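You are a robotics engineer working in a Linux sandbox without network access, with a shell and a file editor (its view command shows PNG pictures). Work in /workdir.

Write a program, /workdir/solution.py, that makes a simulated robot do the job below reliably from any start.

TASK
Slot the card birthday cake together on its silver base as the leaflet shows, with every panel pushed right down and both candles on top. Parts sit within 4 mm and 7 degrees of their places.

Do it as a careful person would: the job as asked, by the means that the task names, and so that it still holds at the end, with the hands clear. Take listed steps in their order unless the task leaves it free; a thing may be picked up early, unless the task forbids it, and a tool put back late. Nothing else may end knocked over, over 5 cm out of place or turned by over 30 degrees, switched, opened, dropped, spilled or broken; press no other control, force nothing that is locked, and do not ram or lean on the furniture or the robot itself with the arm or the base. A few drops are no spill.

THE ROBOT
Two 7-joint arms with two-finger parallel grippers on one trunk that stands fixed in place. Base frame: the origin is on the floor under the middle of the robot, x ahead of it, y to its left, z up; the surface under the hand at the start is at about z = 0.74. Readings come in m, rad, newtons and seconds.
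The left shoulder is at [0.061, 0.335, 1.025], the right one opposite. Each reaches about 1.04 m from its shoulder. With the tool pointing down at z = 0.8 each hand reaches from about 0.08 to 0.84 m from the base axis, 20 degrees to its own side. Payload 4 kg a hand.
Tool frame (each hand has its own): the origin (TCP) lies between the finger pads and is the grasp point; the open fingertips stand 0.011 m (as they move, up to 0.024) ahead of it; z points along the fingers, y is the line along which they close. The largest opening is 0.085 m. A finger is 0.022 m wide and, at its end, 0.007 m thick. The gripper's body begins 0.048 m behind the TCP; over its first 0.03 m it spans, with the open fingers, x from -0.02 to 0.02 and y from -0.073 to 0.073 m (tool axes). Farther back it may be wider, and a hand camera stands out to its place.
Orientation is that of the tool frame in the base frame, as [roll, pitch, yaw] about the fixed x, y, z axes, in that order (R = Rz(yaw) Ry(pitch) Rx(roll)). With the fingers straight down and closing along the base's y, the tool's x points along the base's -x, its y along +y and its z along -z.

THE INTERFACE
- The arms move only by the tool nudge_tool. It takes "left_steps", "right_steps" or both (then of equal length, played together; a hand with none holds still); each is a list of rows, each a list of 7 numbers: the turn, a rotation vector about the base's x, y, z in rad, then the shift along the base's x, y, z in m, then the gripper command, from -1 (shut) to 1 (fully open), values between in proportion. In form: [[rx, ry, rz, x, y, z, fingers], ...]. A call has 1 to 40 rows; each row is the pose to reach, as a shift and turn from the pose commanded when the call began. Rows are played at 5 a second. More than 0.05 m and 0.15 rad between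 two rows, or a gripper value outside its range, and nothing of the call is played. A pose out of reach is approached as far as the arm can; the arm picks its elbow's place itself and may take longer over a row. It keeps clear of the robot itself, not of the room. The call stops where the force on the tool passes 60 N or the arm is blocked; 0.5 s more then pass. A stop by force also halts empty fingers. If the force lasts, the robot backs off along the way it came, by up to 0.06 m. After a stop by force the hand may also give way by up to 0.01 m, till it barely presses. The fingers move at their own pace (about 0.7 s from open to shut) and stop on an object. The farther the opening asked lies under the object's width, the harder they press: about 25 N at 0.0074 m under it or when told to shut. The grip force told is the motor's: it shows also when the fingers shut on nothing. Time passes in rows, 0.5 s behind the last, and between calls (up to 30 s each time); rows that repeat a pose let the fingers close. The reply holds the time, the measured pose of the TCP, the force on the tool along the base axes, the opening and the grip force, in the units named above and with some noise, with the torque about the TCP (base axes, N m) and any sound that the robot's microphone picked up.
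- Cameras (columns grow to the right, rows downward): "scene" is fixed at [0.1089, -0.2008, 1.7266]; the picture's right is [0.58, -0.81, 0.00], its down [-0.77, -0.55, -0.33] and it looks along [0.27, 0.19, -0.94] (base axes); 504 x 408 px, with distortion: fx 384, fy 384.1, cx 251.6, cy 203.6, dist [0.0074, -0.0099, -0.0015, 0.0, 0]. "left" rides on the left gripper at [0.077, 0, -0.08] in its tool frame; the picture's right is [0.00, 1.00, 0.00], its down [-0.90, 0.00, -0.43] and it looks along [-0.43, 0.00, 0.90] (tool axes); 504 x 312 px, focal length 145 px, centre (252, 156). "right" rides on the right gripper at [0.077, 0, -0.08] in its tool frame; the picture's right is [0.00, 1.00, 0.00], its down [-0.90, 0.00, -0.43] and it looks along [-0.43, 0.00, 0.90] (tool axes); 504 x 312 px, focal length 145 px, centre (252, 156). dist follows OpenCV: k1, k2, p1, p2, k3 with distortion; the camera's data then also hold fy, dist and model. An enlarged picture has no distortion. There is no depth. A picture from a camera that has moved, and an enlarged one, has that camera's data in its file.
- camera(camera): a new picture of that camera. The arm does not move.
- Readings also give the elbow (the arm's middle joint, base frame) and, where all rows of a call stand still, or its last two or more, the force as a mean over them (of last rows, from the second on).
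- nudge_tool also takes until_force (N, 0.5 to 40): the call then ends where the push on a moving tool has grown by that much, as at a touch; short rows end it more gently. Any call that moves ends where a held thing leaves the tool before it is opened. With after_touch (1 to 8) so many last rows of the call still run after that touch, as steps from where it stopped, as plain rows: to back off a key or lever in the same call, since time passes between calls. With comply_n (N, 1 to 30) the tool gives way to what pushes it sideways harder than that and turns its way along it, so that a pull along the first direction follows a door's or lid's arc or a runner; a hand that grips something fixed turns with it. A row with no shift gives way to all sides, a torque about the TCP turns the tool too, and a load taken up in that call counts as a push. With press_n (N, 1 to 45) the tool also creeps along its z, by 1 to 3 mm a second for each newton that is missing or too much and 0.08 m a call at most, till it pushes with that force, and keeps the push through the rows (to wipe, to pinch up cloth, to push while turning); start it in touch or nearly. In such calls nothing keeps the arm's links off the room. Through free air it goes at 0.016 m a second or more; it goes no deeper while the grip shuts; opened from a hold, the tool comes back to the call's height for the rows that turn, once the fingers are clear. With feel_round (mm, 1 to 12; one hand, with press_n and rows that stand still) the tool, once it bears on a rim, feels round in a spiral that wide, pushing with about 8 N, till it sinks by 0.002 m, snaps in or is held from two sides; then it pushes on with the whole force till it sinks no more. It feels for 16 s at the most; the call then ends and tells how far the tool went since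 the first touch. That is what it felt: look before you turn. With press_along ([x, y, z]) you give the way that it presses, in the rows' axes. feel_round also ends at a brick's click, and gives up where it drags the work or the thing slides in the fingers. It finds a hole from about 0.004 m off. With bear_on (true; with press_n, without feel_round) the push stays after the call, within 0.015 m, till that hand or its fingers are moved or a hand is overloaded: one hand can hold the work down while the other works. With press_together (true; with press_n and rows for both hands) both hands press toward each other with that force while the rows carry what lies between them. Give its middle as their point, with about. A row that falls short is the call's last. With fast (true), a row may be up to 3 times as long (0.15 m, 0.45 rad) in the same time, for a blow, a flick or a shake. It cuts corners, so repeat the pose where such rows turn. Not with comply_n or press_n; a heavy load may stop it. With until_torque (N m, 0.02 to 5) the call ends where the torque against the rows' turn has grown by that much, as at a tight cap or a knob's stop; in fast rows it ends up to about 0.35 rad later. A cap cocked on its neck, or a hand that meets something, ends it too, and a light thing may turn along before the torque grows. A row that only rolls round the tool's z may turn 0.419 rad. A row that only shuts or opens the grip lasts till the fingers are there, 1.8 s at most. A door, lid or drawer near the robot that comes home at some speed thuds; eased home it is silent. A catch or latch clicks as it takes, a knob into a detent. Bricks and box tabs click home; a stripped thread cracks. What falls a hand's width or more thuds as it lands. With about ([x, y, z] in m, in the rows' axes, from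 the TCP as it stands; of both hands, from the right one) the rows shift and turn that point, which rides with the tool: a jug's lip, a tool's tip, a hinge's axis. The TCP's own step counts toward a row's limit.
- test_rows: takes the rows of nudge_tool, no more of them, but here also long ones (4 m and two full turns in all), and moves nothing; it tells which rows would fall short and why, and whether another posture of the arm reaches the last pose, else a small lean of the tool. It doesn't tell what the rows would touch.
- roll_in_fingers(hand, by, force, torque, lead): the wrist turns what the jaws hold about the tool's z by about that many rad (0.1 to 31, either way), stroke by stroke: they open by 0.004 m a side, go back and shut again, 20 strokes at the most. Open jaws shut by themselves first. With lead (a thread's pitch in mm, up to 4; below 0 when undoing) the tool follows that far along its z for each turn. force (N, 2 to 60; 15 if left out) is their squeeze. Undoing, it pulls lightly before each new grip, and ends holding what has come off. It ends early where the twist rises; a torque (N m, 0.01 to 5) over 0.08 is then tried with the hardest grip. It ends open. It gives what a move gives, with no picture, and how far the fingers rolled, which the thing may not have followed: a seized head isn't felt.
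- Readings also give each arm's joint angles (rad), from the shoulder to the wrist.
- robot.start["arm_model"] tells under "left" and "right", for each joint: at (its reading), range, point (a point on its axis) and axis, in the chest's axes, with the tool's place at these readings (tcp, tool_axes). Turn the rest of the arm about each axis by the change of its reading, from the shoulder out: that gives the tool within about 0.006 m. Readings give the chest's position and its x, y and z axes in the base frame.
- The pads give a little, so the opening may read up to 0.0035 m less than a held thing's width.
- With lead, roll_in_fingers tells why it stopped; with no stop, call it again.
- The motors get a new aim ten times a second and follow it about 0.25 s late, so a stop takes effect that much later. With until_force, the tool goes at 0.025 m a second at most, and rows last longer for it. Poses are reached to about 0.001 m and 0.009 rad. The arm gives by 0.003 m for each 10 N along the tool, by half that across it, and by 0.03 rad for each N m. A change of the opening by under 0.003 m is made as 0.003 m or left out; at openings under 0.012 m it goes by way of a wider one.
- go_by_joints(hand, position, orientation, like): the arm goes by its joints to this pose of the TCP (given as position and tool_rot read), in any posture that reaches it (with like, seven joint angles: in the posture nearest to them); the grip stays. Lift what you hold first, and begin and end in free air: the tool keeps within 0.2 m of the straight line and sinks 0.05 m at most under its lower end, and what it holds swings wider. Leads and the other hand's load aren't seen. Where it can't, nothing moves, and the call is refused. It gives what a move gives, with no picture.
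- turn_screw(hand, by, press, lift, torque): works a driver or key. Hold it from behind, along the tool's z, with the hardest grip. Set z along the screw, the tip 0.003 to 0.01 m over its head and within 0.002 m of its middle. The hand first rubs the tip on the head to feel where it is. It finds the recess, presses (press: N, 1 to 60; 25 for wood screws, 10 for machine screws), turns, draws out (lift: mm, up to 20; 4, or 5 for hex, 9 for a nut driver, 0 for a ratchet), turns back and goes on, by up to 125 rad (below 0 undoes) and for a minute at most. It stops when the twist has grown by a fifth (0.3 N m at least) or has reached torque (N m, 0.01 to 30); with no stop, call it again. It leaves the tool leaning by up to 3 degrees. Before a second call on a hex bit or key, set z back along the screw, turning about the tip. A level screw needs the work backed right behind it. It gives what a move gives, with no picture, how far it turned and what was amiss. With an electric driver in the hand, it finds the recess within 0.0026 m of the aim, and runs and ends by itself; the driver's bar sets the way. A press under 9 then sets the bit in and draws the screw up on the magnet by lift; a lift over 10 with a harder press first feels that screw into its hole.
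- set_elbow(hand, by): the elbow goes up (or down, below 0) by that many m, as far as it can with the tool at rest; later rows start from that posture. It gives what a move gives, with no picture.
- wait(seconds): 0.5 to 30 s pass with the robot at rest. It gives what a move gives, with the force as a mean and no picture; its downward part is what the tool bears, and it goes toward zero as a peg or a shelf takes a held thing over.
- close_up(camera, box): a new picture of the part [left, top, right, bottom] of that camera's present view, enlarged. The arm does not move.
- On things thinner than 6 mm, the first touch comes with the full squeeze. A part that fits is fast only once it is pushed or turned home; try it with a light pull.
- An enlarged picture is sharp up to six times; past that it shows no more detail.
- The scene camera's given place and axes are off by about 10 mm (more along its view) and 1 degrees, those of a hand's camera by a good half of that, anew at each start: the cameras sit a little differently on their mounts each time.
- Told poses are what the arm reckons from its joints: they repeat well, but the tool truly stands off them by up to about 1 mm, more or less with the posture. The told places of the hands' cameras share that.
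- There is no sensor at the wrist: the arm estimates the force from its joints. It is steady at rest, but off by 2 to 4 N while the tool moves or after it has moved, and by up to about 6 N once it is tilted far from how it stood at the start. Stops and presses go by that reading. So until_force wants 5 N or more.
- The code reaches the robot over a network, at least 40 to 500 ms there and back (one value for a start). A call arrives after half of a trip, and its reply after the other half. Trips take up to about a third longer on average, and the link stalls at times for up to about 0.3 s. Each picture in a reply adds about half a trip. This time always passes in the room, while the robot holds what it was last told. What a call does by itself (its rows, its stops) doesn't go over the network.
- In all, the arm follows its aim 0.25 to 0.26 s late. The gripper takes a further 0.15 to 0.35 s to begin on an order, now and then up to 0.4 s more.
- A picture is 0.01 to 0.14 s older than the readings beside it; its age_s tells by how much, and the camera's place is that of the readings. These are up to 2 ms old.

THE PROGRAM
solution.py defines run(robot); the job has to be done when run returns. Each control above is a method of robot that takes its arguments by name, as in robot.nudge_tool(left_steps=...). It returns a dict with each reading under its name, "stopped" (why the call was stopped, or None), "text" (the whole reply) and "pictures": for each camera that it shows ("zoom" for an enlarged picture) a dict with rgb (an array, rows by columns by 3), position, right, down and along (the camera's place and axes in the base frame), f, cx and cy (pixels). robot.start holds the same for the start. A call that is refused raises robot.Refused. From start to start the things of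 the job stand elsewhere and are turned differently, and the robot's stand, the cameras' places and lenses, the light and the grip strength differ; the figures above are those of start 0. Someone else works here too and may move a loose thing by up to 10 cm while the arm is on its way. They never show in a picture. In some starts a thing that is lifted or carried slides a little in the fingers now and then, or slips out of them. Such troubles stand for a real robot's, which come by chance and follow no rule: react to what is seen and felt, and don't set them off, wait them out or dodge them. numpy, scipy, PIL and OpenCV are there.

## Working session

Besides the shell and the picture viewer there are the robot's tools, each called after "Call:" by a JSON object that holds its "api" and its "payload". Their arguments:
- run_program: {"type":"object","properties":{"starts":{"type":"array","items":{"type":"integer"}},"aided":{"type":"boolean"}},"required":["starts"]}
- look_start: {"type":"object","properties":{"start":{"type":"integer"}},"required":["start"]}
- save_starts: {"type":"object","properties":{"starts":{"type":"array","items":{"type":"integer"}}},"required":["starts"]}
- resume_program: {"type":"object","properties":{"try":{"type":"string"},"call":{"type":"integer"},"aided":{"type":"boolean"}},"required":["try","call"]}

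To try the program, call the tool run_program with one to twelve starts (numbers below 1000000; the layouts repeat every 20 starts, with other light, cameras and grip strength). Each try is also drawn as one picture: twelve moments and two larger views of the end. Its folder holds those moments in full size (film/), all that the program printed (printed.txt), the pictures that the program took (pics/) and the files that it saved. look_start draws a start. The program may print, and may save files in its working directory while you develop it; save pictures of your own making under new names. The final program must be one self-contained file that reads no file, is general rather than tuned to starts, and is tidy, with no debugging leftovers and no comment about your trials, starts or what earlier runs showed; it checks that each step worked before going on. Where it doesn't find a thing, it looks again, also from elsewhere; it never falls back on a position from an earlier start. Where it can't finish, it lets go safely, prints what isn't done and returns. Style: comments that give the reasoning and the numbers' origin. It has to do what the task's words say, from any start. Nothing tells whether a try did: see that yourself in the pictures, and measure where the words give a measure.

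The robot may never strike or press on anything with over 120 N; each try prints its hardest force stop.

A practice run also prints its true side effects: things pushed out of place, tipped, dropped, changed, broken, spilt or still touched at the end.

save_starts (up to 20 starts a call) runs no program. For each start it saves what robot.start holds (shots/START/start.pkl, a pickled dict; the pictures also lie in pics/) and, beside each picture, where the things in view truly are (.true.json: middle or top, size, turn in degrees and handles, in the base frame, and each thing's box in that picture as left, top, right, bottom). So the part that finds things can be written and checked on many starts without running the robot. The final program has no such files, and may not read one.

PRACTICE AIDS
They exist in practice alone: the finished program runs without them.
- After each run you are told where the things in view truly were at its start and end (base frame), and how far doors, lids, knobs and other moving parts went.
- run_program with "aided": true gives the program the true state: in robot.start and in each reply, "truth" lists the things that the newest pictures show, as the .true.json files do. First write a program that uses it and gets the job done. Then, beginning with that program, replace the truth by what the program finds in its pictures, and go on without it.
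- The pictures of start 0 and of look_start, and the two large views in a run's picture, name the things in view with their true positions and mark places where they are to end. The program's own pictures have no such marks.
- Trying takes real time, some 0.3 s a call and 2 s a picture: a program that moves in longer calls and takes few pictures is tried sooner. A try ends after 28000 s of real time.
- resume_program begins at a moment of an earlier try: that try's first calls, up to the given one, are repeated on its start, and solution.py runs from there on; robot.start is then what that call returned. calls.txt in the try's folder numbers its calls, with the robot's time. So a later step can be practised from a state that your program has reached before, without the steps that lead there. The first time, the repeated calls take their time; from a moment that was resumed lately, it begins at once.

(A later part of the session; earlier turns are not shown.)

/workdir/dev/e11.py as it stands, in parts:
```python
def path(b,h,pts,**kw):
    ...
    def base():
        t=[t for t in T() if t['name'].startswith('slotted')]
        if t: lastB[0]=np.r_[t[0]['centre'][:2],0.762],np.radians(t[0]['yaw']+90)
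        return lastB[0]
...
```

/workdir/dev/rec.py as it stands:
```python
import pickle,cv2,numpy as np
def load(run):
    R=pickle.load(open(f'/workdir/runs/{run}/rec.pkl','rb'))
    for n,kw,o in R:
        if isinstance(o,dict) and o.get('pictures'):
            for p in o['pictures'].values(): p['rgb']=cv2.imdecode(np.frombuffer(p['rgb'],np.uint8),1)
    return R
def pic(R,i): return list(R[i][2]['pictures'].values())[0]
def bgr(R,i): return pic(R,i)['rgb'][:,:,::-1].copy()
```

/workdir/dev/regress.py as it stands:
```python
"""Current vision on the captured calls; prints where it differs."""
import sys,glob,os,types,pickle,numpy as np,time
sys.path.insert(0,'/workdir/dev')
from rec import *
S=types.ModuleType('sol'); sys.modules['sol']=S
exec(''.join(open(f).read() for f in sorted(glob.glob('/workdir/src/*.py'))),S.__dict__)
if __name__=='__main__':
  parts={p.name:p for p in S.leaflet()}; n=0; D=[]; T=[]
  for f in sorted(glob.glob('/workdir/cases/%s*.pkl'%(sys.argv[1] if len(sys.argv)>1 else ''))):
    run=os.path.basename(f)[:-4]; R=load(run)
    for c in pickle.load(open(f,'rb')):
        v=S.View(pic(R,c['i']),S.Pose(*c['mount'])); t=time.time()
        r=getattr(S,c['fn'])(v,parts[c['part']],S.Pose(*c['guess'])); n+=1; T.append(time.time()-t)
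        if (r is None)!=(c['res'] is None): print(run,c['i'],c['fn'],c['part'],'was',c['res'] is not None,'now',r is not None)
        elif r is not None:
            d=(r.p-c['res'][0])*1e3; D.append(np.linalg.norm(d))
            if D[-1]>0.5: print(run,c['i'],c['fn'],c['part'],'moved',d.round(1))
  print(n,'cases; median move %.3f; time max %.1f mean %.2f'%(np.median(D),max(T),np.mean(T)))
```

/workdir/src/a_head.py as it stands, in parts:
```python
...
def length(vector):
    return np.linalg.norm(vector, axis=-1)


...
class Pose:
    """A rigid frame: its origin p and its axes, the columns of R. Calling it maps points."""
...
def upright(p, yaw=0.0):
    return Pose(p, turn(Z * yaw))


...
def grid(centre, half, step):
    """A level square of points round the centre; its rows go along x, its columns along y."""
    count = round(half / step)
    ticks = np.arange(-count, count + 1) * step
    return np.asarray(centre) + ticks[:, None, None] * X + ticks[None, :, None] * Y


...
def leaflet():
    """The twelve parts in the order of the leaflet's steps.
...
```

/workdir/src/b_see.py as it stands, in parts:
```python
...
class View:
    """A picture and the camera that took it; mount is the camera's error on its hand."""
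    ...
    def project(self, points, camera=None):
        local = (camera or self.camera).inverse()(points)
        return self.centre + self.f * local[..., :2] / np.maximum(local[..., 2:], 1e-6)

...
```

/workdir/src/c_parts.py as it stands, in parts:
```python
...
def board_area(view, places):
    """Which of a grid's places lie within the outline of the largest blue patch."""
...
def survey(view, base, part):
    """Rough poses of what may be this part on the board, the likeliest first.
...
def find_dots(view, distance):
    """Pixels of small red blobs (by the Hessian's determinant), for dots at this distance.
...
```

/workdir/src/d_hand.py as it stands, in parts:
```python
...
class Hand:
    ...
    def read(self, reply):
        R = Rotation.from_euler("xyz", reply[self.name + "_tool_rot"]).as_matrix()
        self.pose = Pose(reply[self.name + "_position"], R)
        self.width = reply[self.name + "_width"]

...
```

View /workdir/view/f0.png

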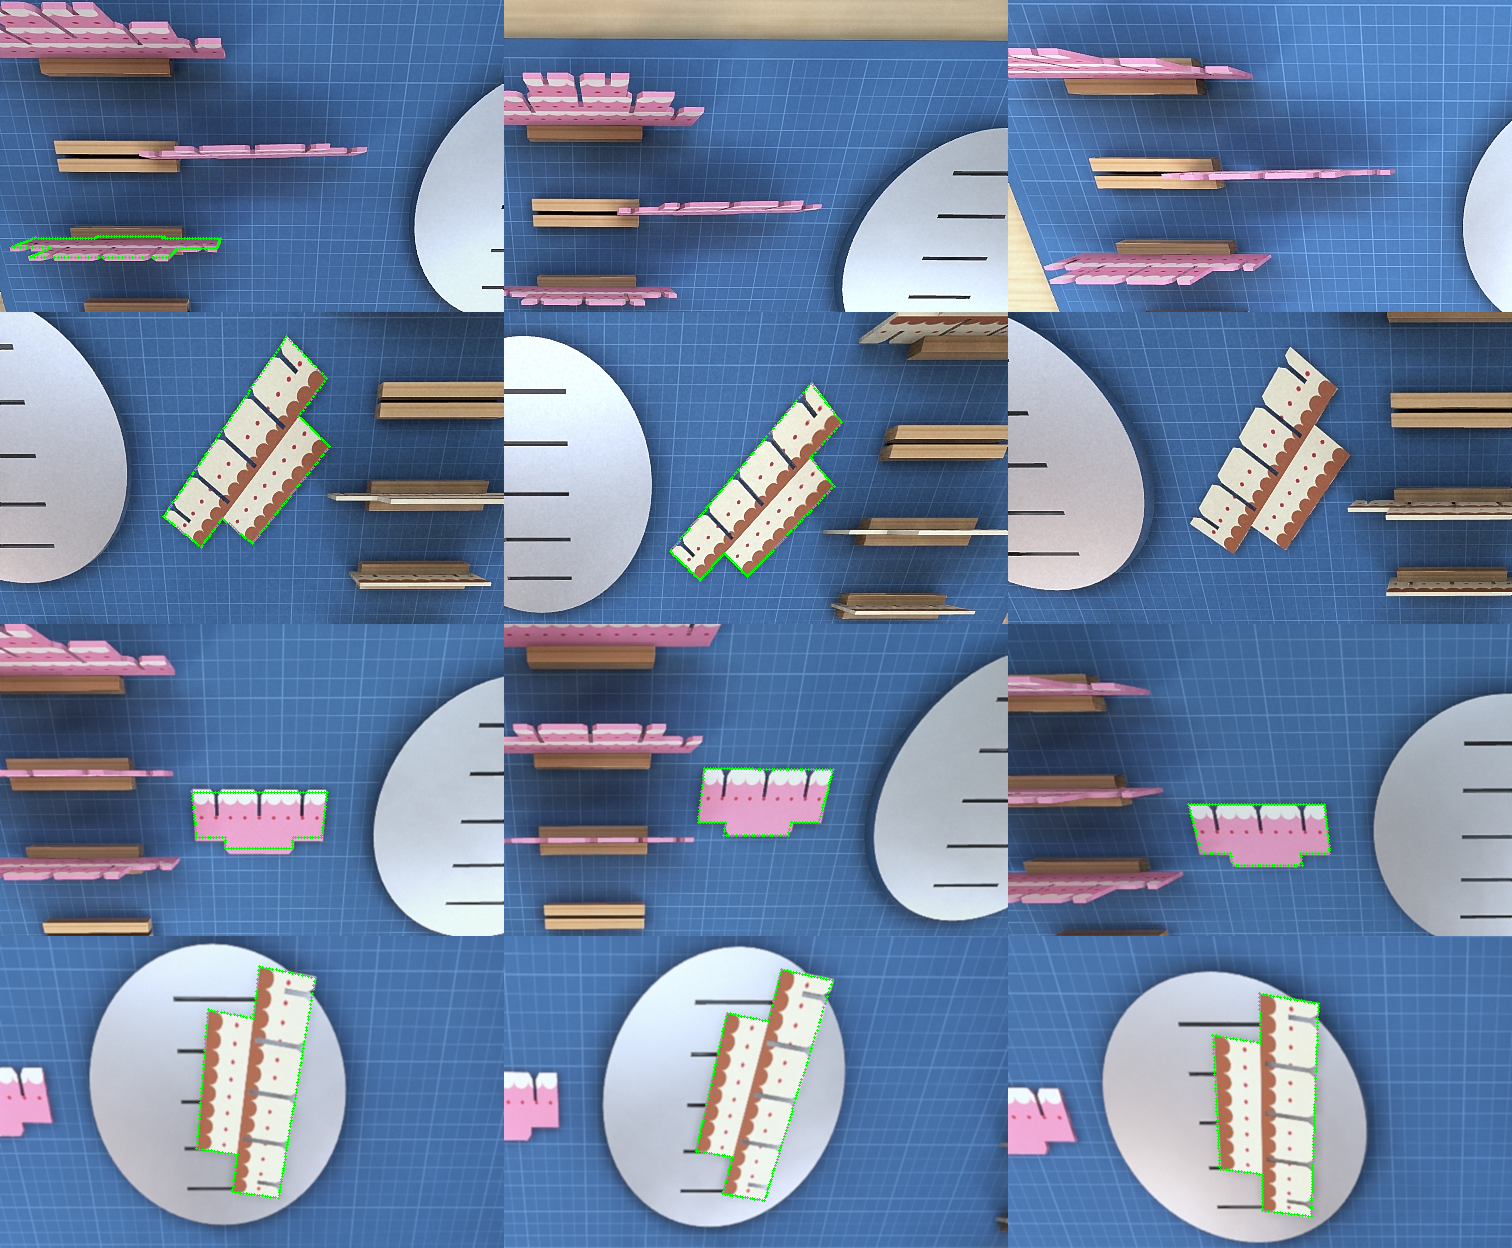

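View /workdir/view/f1.png

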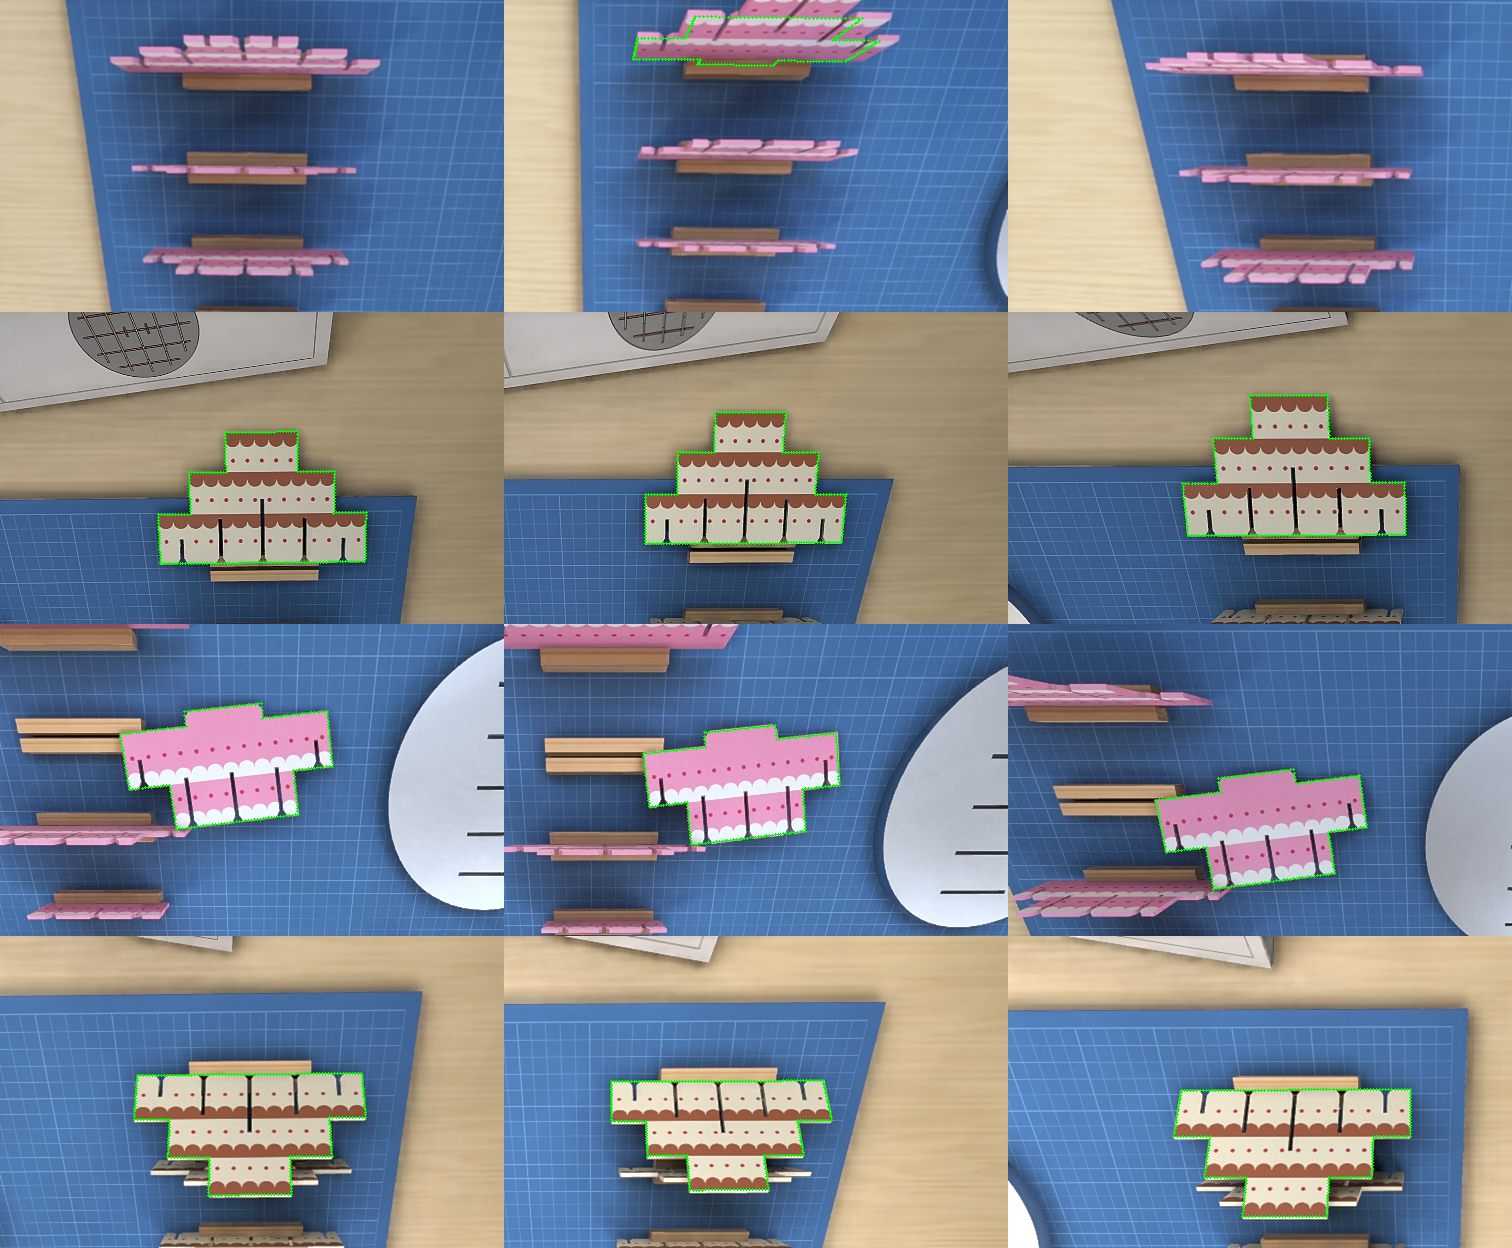

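View /workdir/view/f2.png

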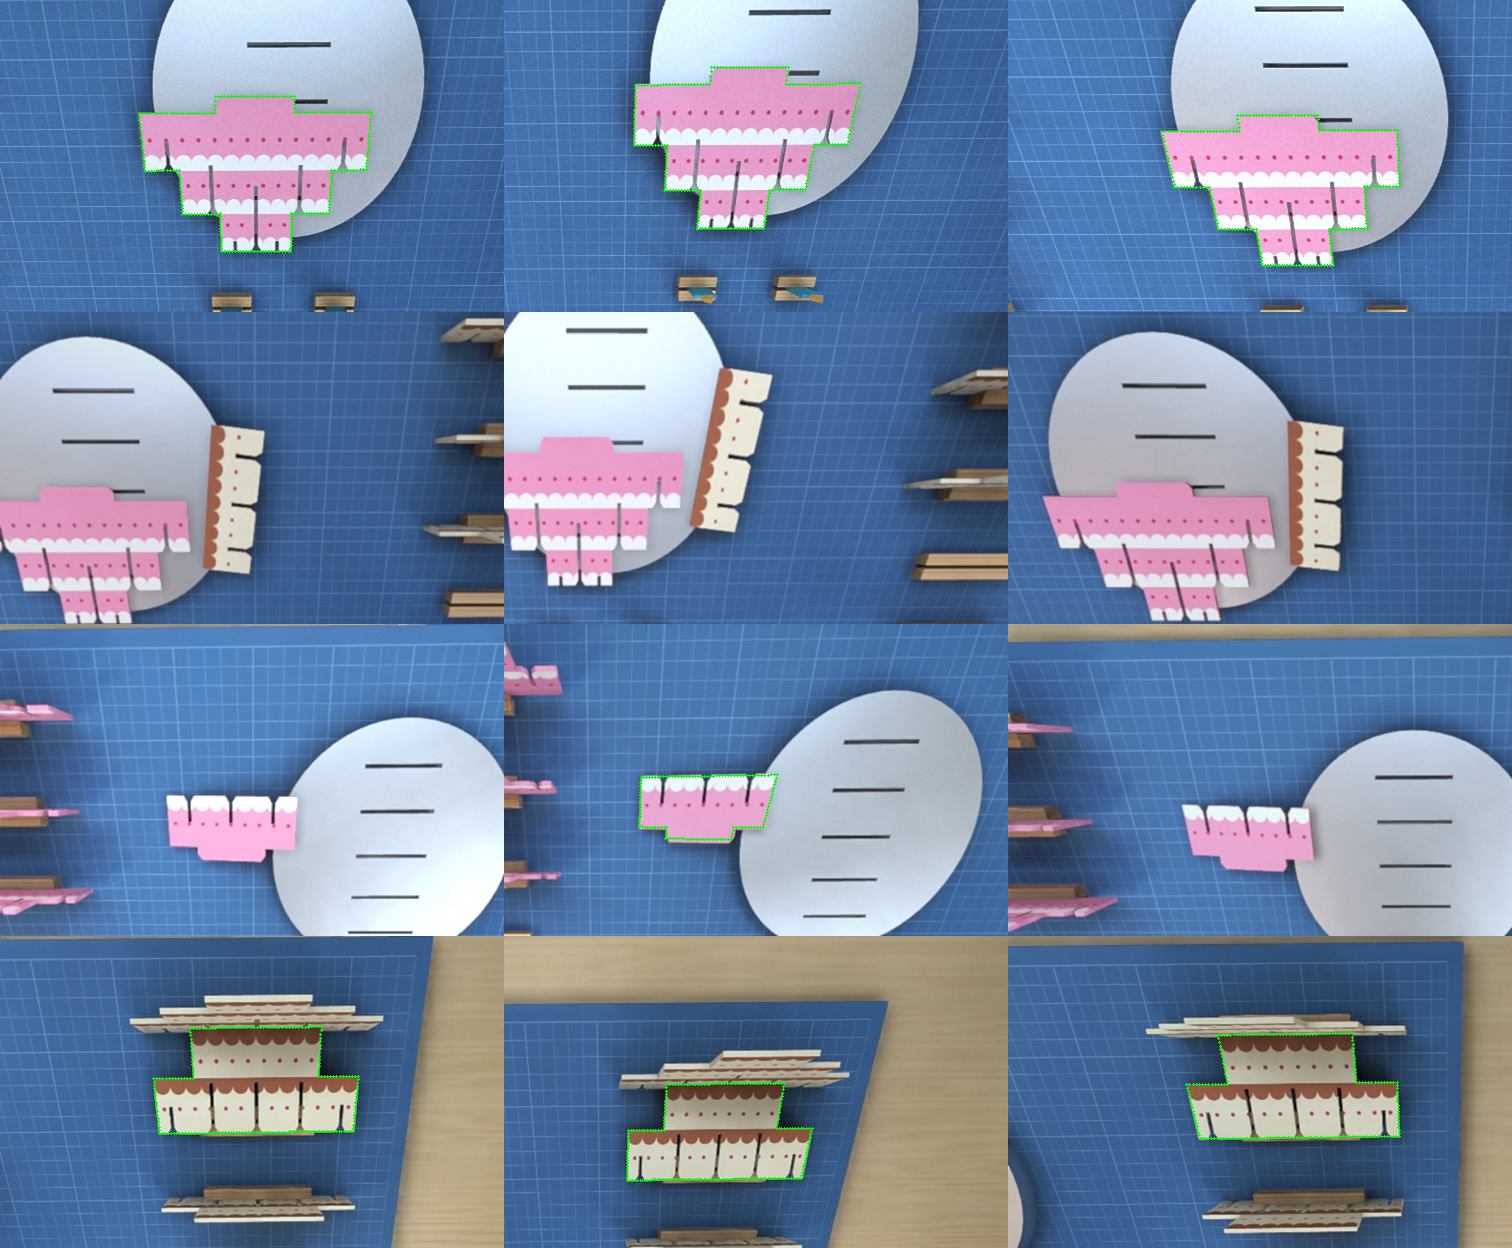

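View /workdir/view/f3.png

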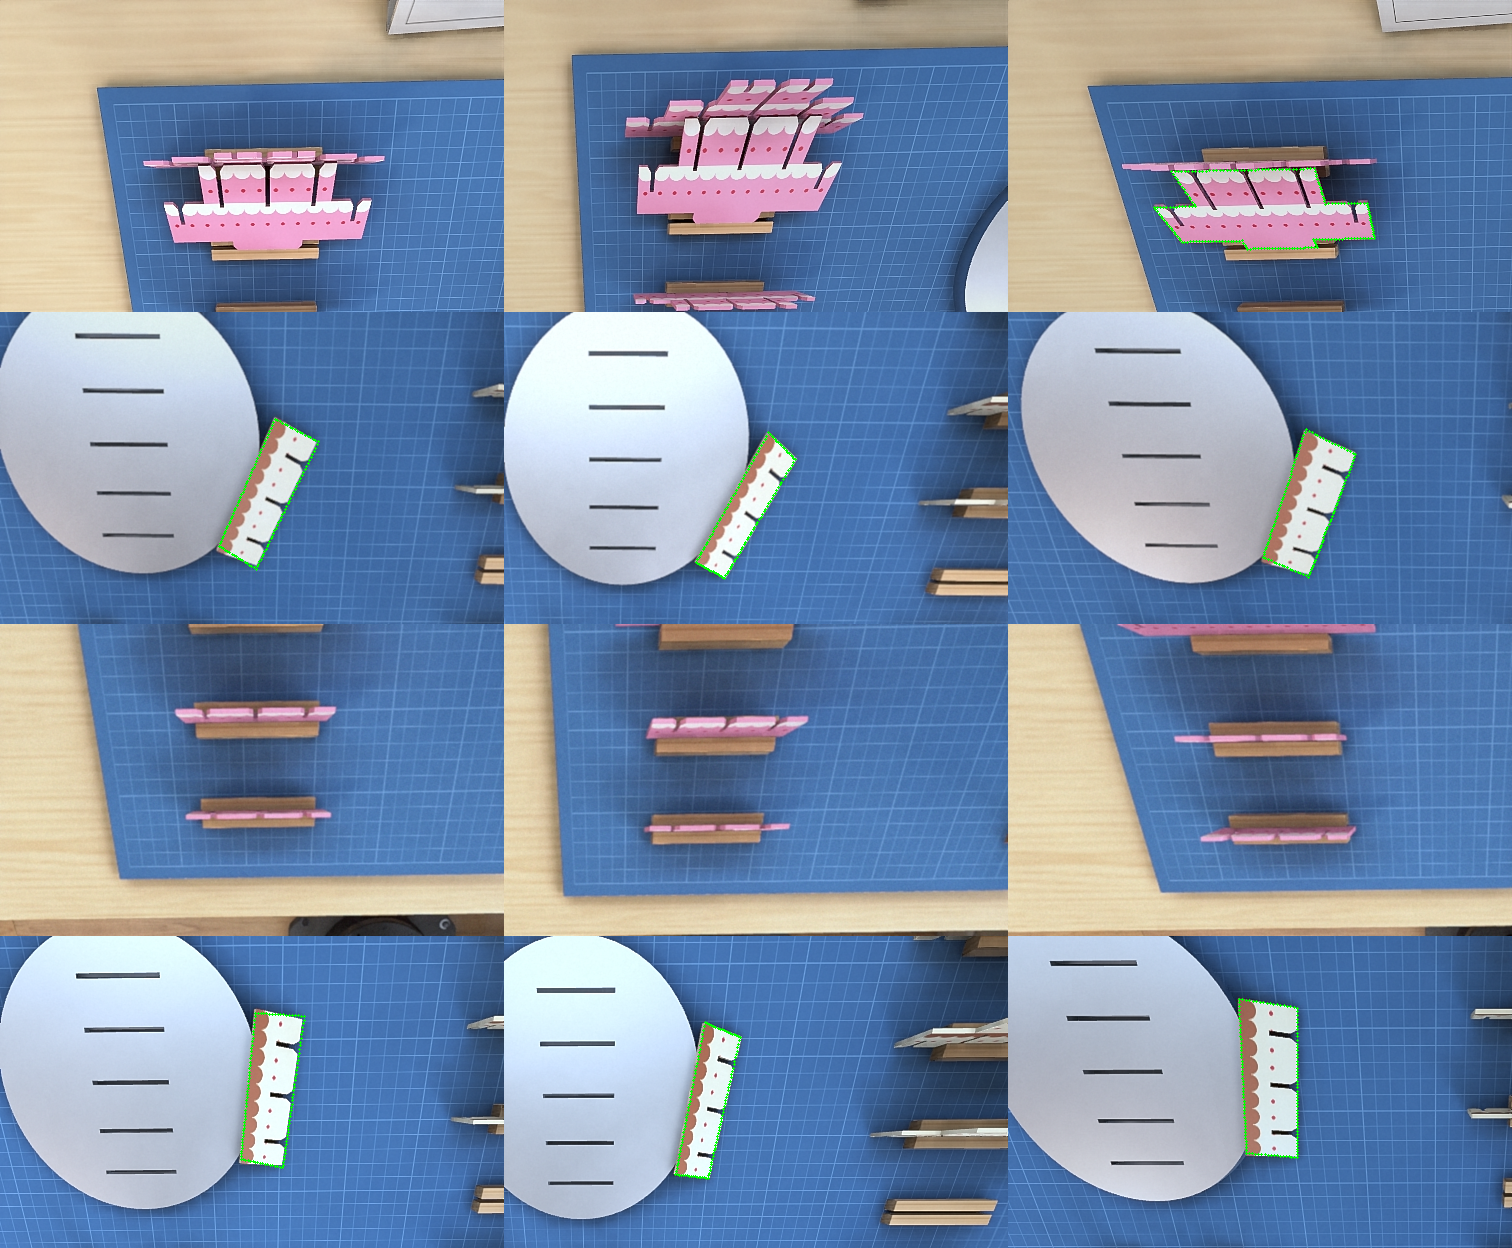

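```bash
cd /workdir && grep -h "match_standing from" runs/028_start10[0-4]/log.txt | awk '{print $6,$7}' | tr '\n' ' ' | head -c 1500; echo
cat > dev/t13.py <<'EOF'
import sys; sys.path.insert(0,'/workdir/dev')
from regress import *
import cv2
parts={p.name:p for p in S.leaflet()}; ims=[]
for run,i in (('032_start0',67),('032_start4',65),('032_start5',41),('032_start6',41)):
    R=load(run); c=[c for c in pickle.load(open(f'/workdir/runs/{run}/fell.pkl','rb')) if i in c['idx']][0]
    p=parts[c['part']]; v=S.View(pic(R,i),S.Pose(*c['mount'])); cen=np.array(c['t']['centre']); d=S.length(cen-v.camera.p)
    px=S.find_dots(v,d); print(run,len(px),d/v.f*1e3)
    im=cv2.resize(bgr(R,i),None,fx=3,fy=3,interpolation=cv2.INTER_CUBIC)
    for u in px: cv2.circle(im,tuple(np.round(u*3+1).astype(int)),7,(0,255,0),1)
    u=(v.project(cen)*3).astype(int); x0=np.clip(u[0]-380,0,1512-760); y0=np.clip(u[1]-330,0,936-660)
    ims.append(im[y0:y0+660,x0:x0+760])
cv2.imwrite('/workdir/view/a.png',np.vstack([np.hstack(ims[:2]),np.hstack(ims[2:])]))
EOF
python dev/t13.py
```

```text
[7.3, 0.7, [4.7, -0.3, [2.4, -0.1, [1.5, 0.9, [5.3, 1.1, [0.6, -0.3, [-2.5, -0.2, [-2.6, 0.2, [-3.2, 0.7, [-1.7, -0.3, [-0.6, 3.7, [1.2, 1.4, [4.6, 0.6, [2.4, 0.8, [2.2, 0.6, [2.4, 0.2, [3.3, 0.1, [1.2, -0.5, [-1.7, -0.2, [-2.4, -0.2, [-2.0, 0.3, [-2.7, 0.2, [-0.7, 2.4, [0.2, 1.7, [2.7, -1.1, [-0.4, -0.8, [0.3, -0.2, [-0.4, -0.9, [0.2, -0.5, [1.2, -0.3, [-1.5, -0.4, [-1.1, -0.6, [-1.8, -0.9, [-2.0, -0.7, [0.0, 1.5, [0.8, 0.6, [-0.5, 1.6, [5.2, 0.0, [2.1, 0.4, [0.6, -0.0, [0.8, 0.5, [2.8, 0.7, [4.9, -0.6, [0.9, -0.1, [-1.3, -0.1, [-1.2, 0.2, [-2.4, -0.3, [0.0, 3.3, [0.0, 3.6, [4.3, 0.1, [1.6, -0.2, [0.6, 0.5, [0.4, -0.1, [0.3, -0.9, [1.7, -0.4, [-1.5, -0.4, [-1.4, 0.0, [-1.6, -0.6, [-2.3, -0.7, [-0.9, 2.5, [-0.8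, 1.6, 
032_start0 111 0.7658376038156213
032_start4 40 0.7377801506400912
032_start5 17 0.7637080394653477
032_start6 104 0.7098533448527913
```

View /workdir/view/a.png

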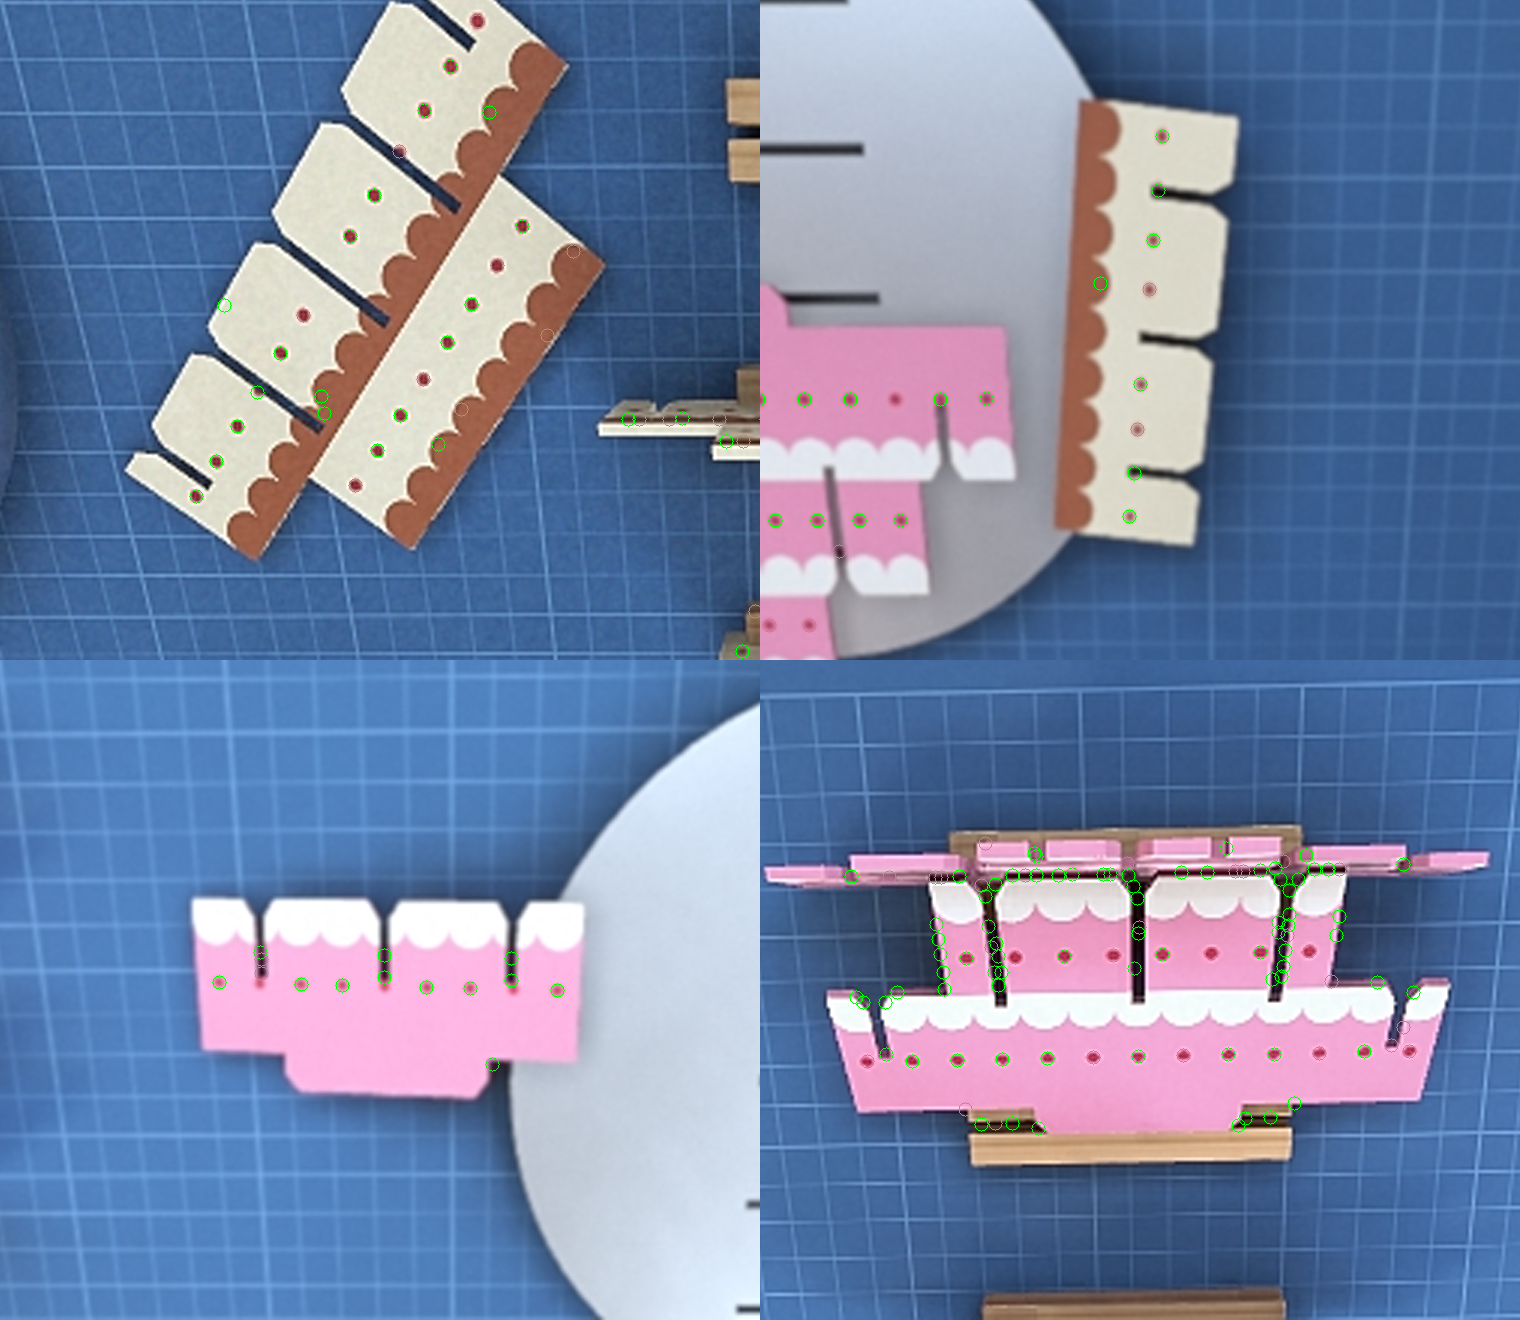

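```bash
cd /workdir && cat > dev/t14.py <<'EOF'
import sys; sys.path.insert(0,'/workdir/dev')
from regress import *
import re
parts=S.leaflet()
for d in sorted(glob.glob('/workdir/runs/032_start*')):
    run=os.path.basename(d); R=load(run); L=open(d+'/log.txt').read().split('\n')
    F=pickle.load(open(d+'/fell.pkl','rb'))
    B=np.array([t for t in R[0][2]['truth'] if 'slotted' in t['name']][0]['centre'])+[0,0,.006]
    for l in L:
        m=re.search(r'#(\d+) survey (\w+) (\w+)',l)
        if not m: continue
        c=F[0 if m.group(3)=='pink' else 1]; i=int(m.group(1))
        if R[i][1]['camera']!=('left' if m.group(3)=='pink' else 'right'): continue
        v=S.View(pic(R,i),S.Pose(*c['mount'])); base=S.upright(c['base']); s=1 if m.group(3)=='pink' else -1
        P=S.grid(base.p-S.Z*.012,.48,.001); M=S.board_area(v,P); Q=P[M]; Q=Q[abs(Q[:,1]-B[1]-s*.167)<.01]
        noted=[]
        for p in parts:
            if p.colour!=m.group(3): continue
            g=[g for g in S.survey(v,base,p) if all(S.length(g.p-n)>.025 for n in noted)]
            noted.append(g[0].p)
        print(run,s,'near %.1f far %.1f'%((Q[:,0].min()-B[0]+.185)*1e3,(Q[:,0].max()-B[0]-.135)*1e3),np.round((np.array(noted)[:,0]-B[0]-[.088,.032,-.024,-.081,-.137])*1e3,1))
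EOF
python dev/t14.py
```

```text
032_start0 1 near 1.2 far 0.2 [-2.   0.2 -0.3 -0.4 -0.9]
032_start0 -1 near 4.2 far 0.2 [-1.4  2.   2.4  3.7  4.4]
032_start1 1 near 0.9 far -2.1 [-4.  -1.6 -1.2 -0.9 -1.2]
032_start1 -1 near 2.9 far -1.1 [-1.9  0.7  0.8  1.8  2.1]
032_start2 1 near 1.9 far -1.1 [-1.5  0.1 -0.7 -0.4 -1.2]
032_start2 -1 near 1.9 far -0.1 [-1.9  1.9  1.6  3.   2.9]
032_start3 1 near 3.6 far -1.4 [-3.  -0.5 -0.1  0.4 -0.2]
032_start3 -1 near 2.6 far -1.4 [-2.1  0.4  0.5  2.3  2.3]
032_start4 1 near 1.2 far -2.8 [-2.4 -0.7 -1.3 -1.1 -1.7]
032_start4 -1 near 2.2 far -2.8 [-3.9 -0.4 -0.5  0.8  0.7]
032_start5 1 near 3.4 far -1.6 [-3.1 -0.6 -1.  -0.7 -1.1]
032_start5 -1 near 1.4 far -1.6 [-3.6 -0.1  0.3  1.6  1.4]
032_start6 1 near 0.3 far -1.7 [-4.7 -1.8 -1.7 -1.6 -1.8]
032_start6 -1 near 1.3 far -1.7 [-2.5  0.5  0.1  1.6  1.9]
032_start7 1 near 3.5 far -0.5 [-2.7  0.8  0.4  0.5  0.2]
032_start7 -1 near 1.5 far -0.5 [-1.8  0.9  1.4  2.8  2.9]
```

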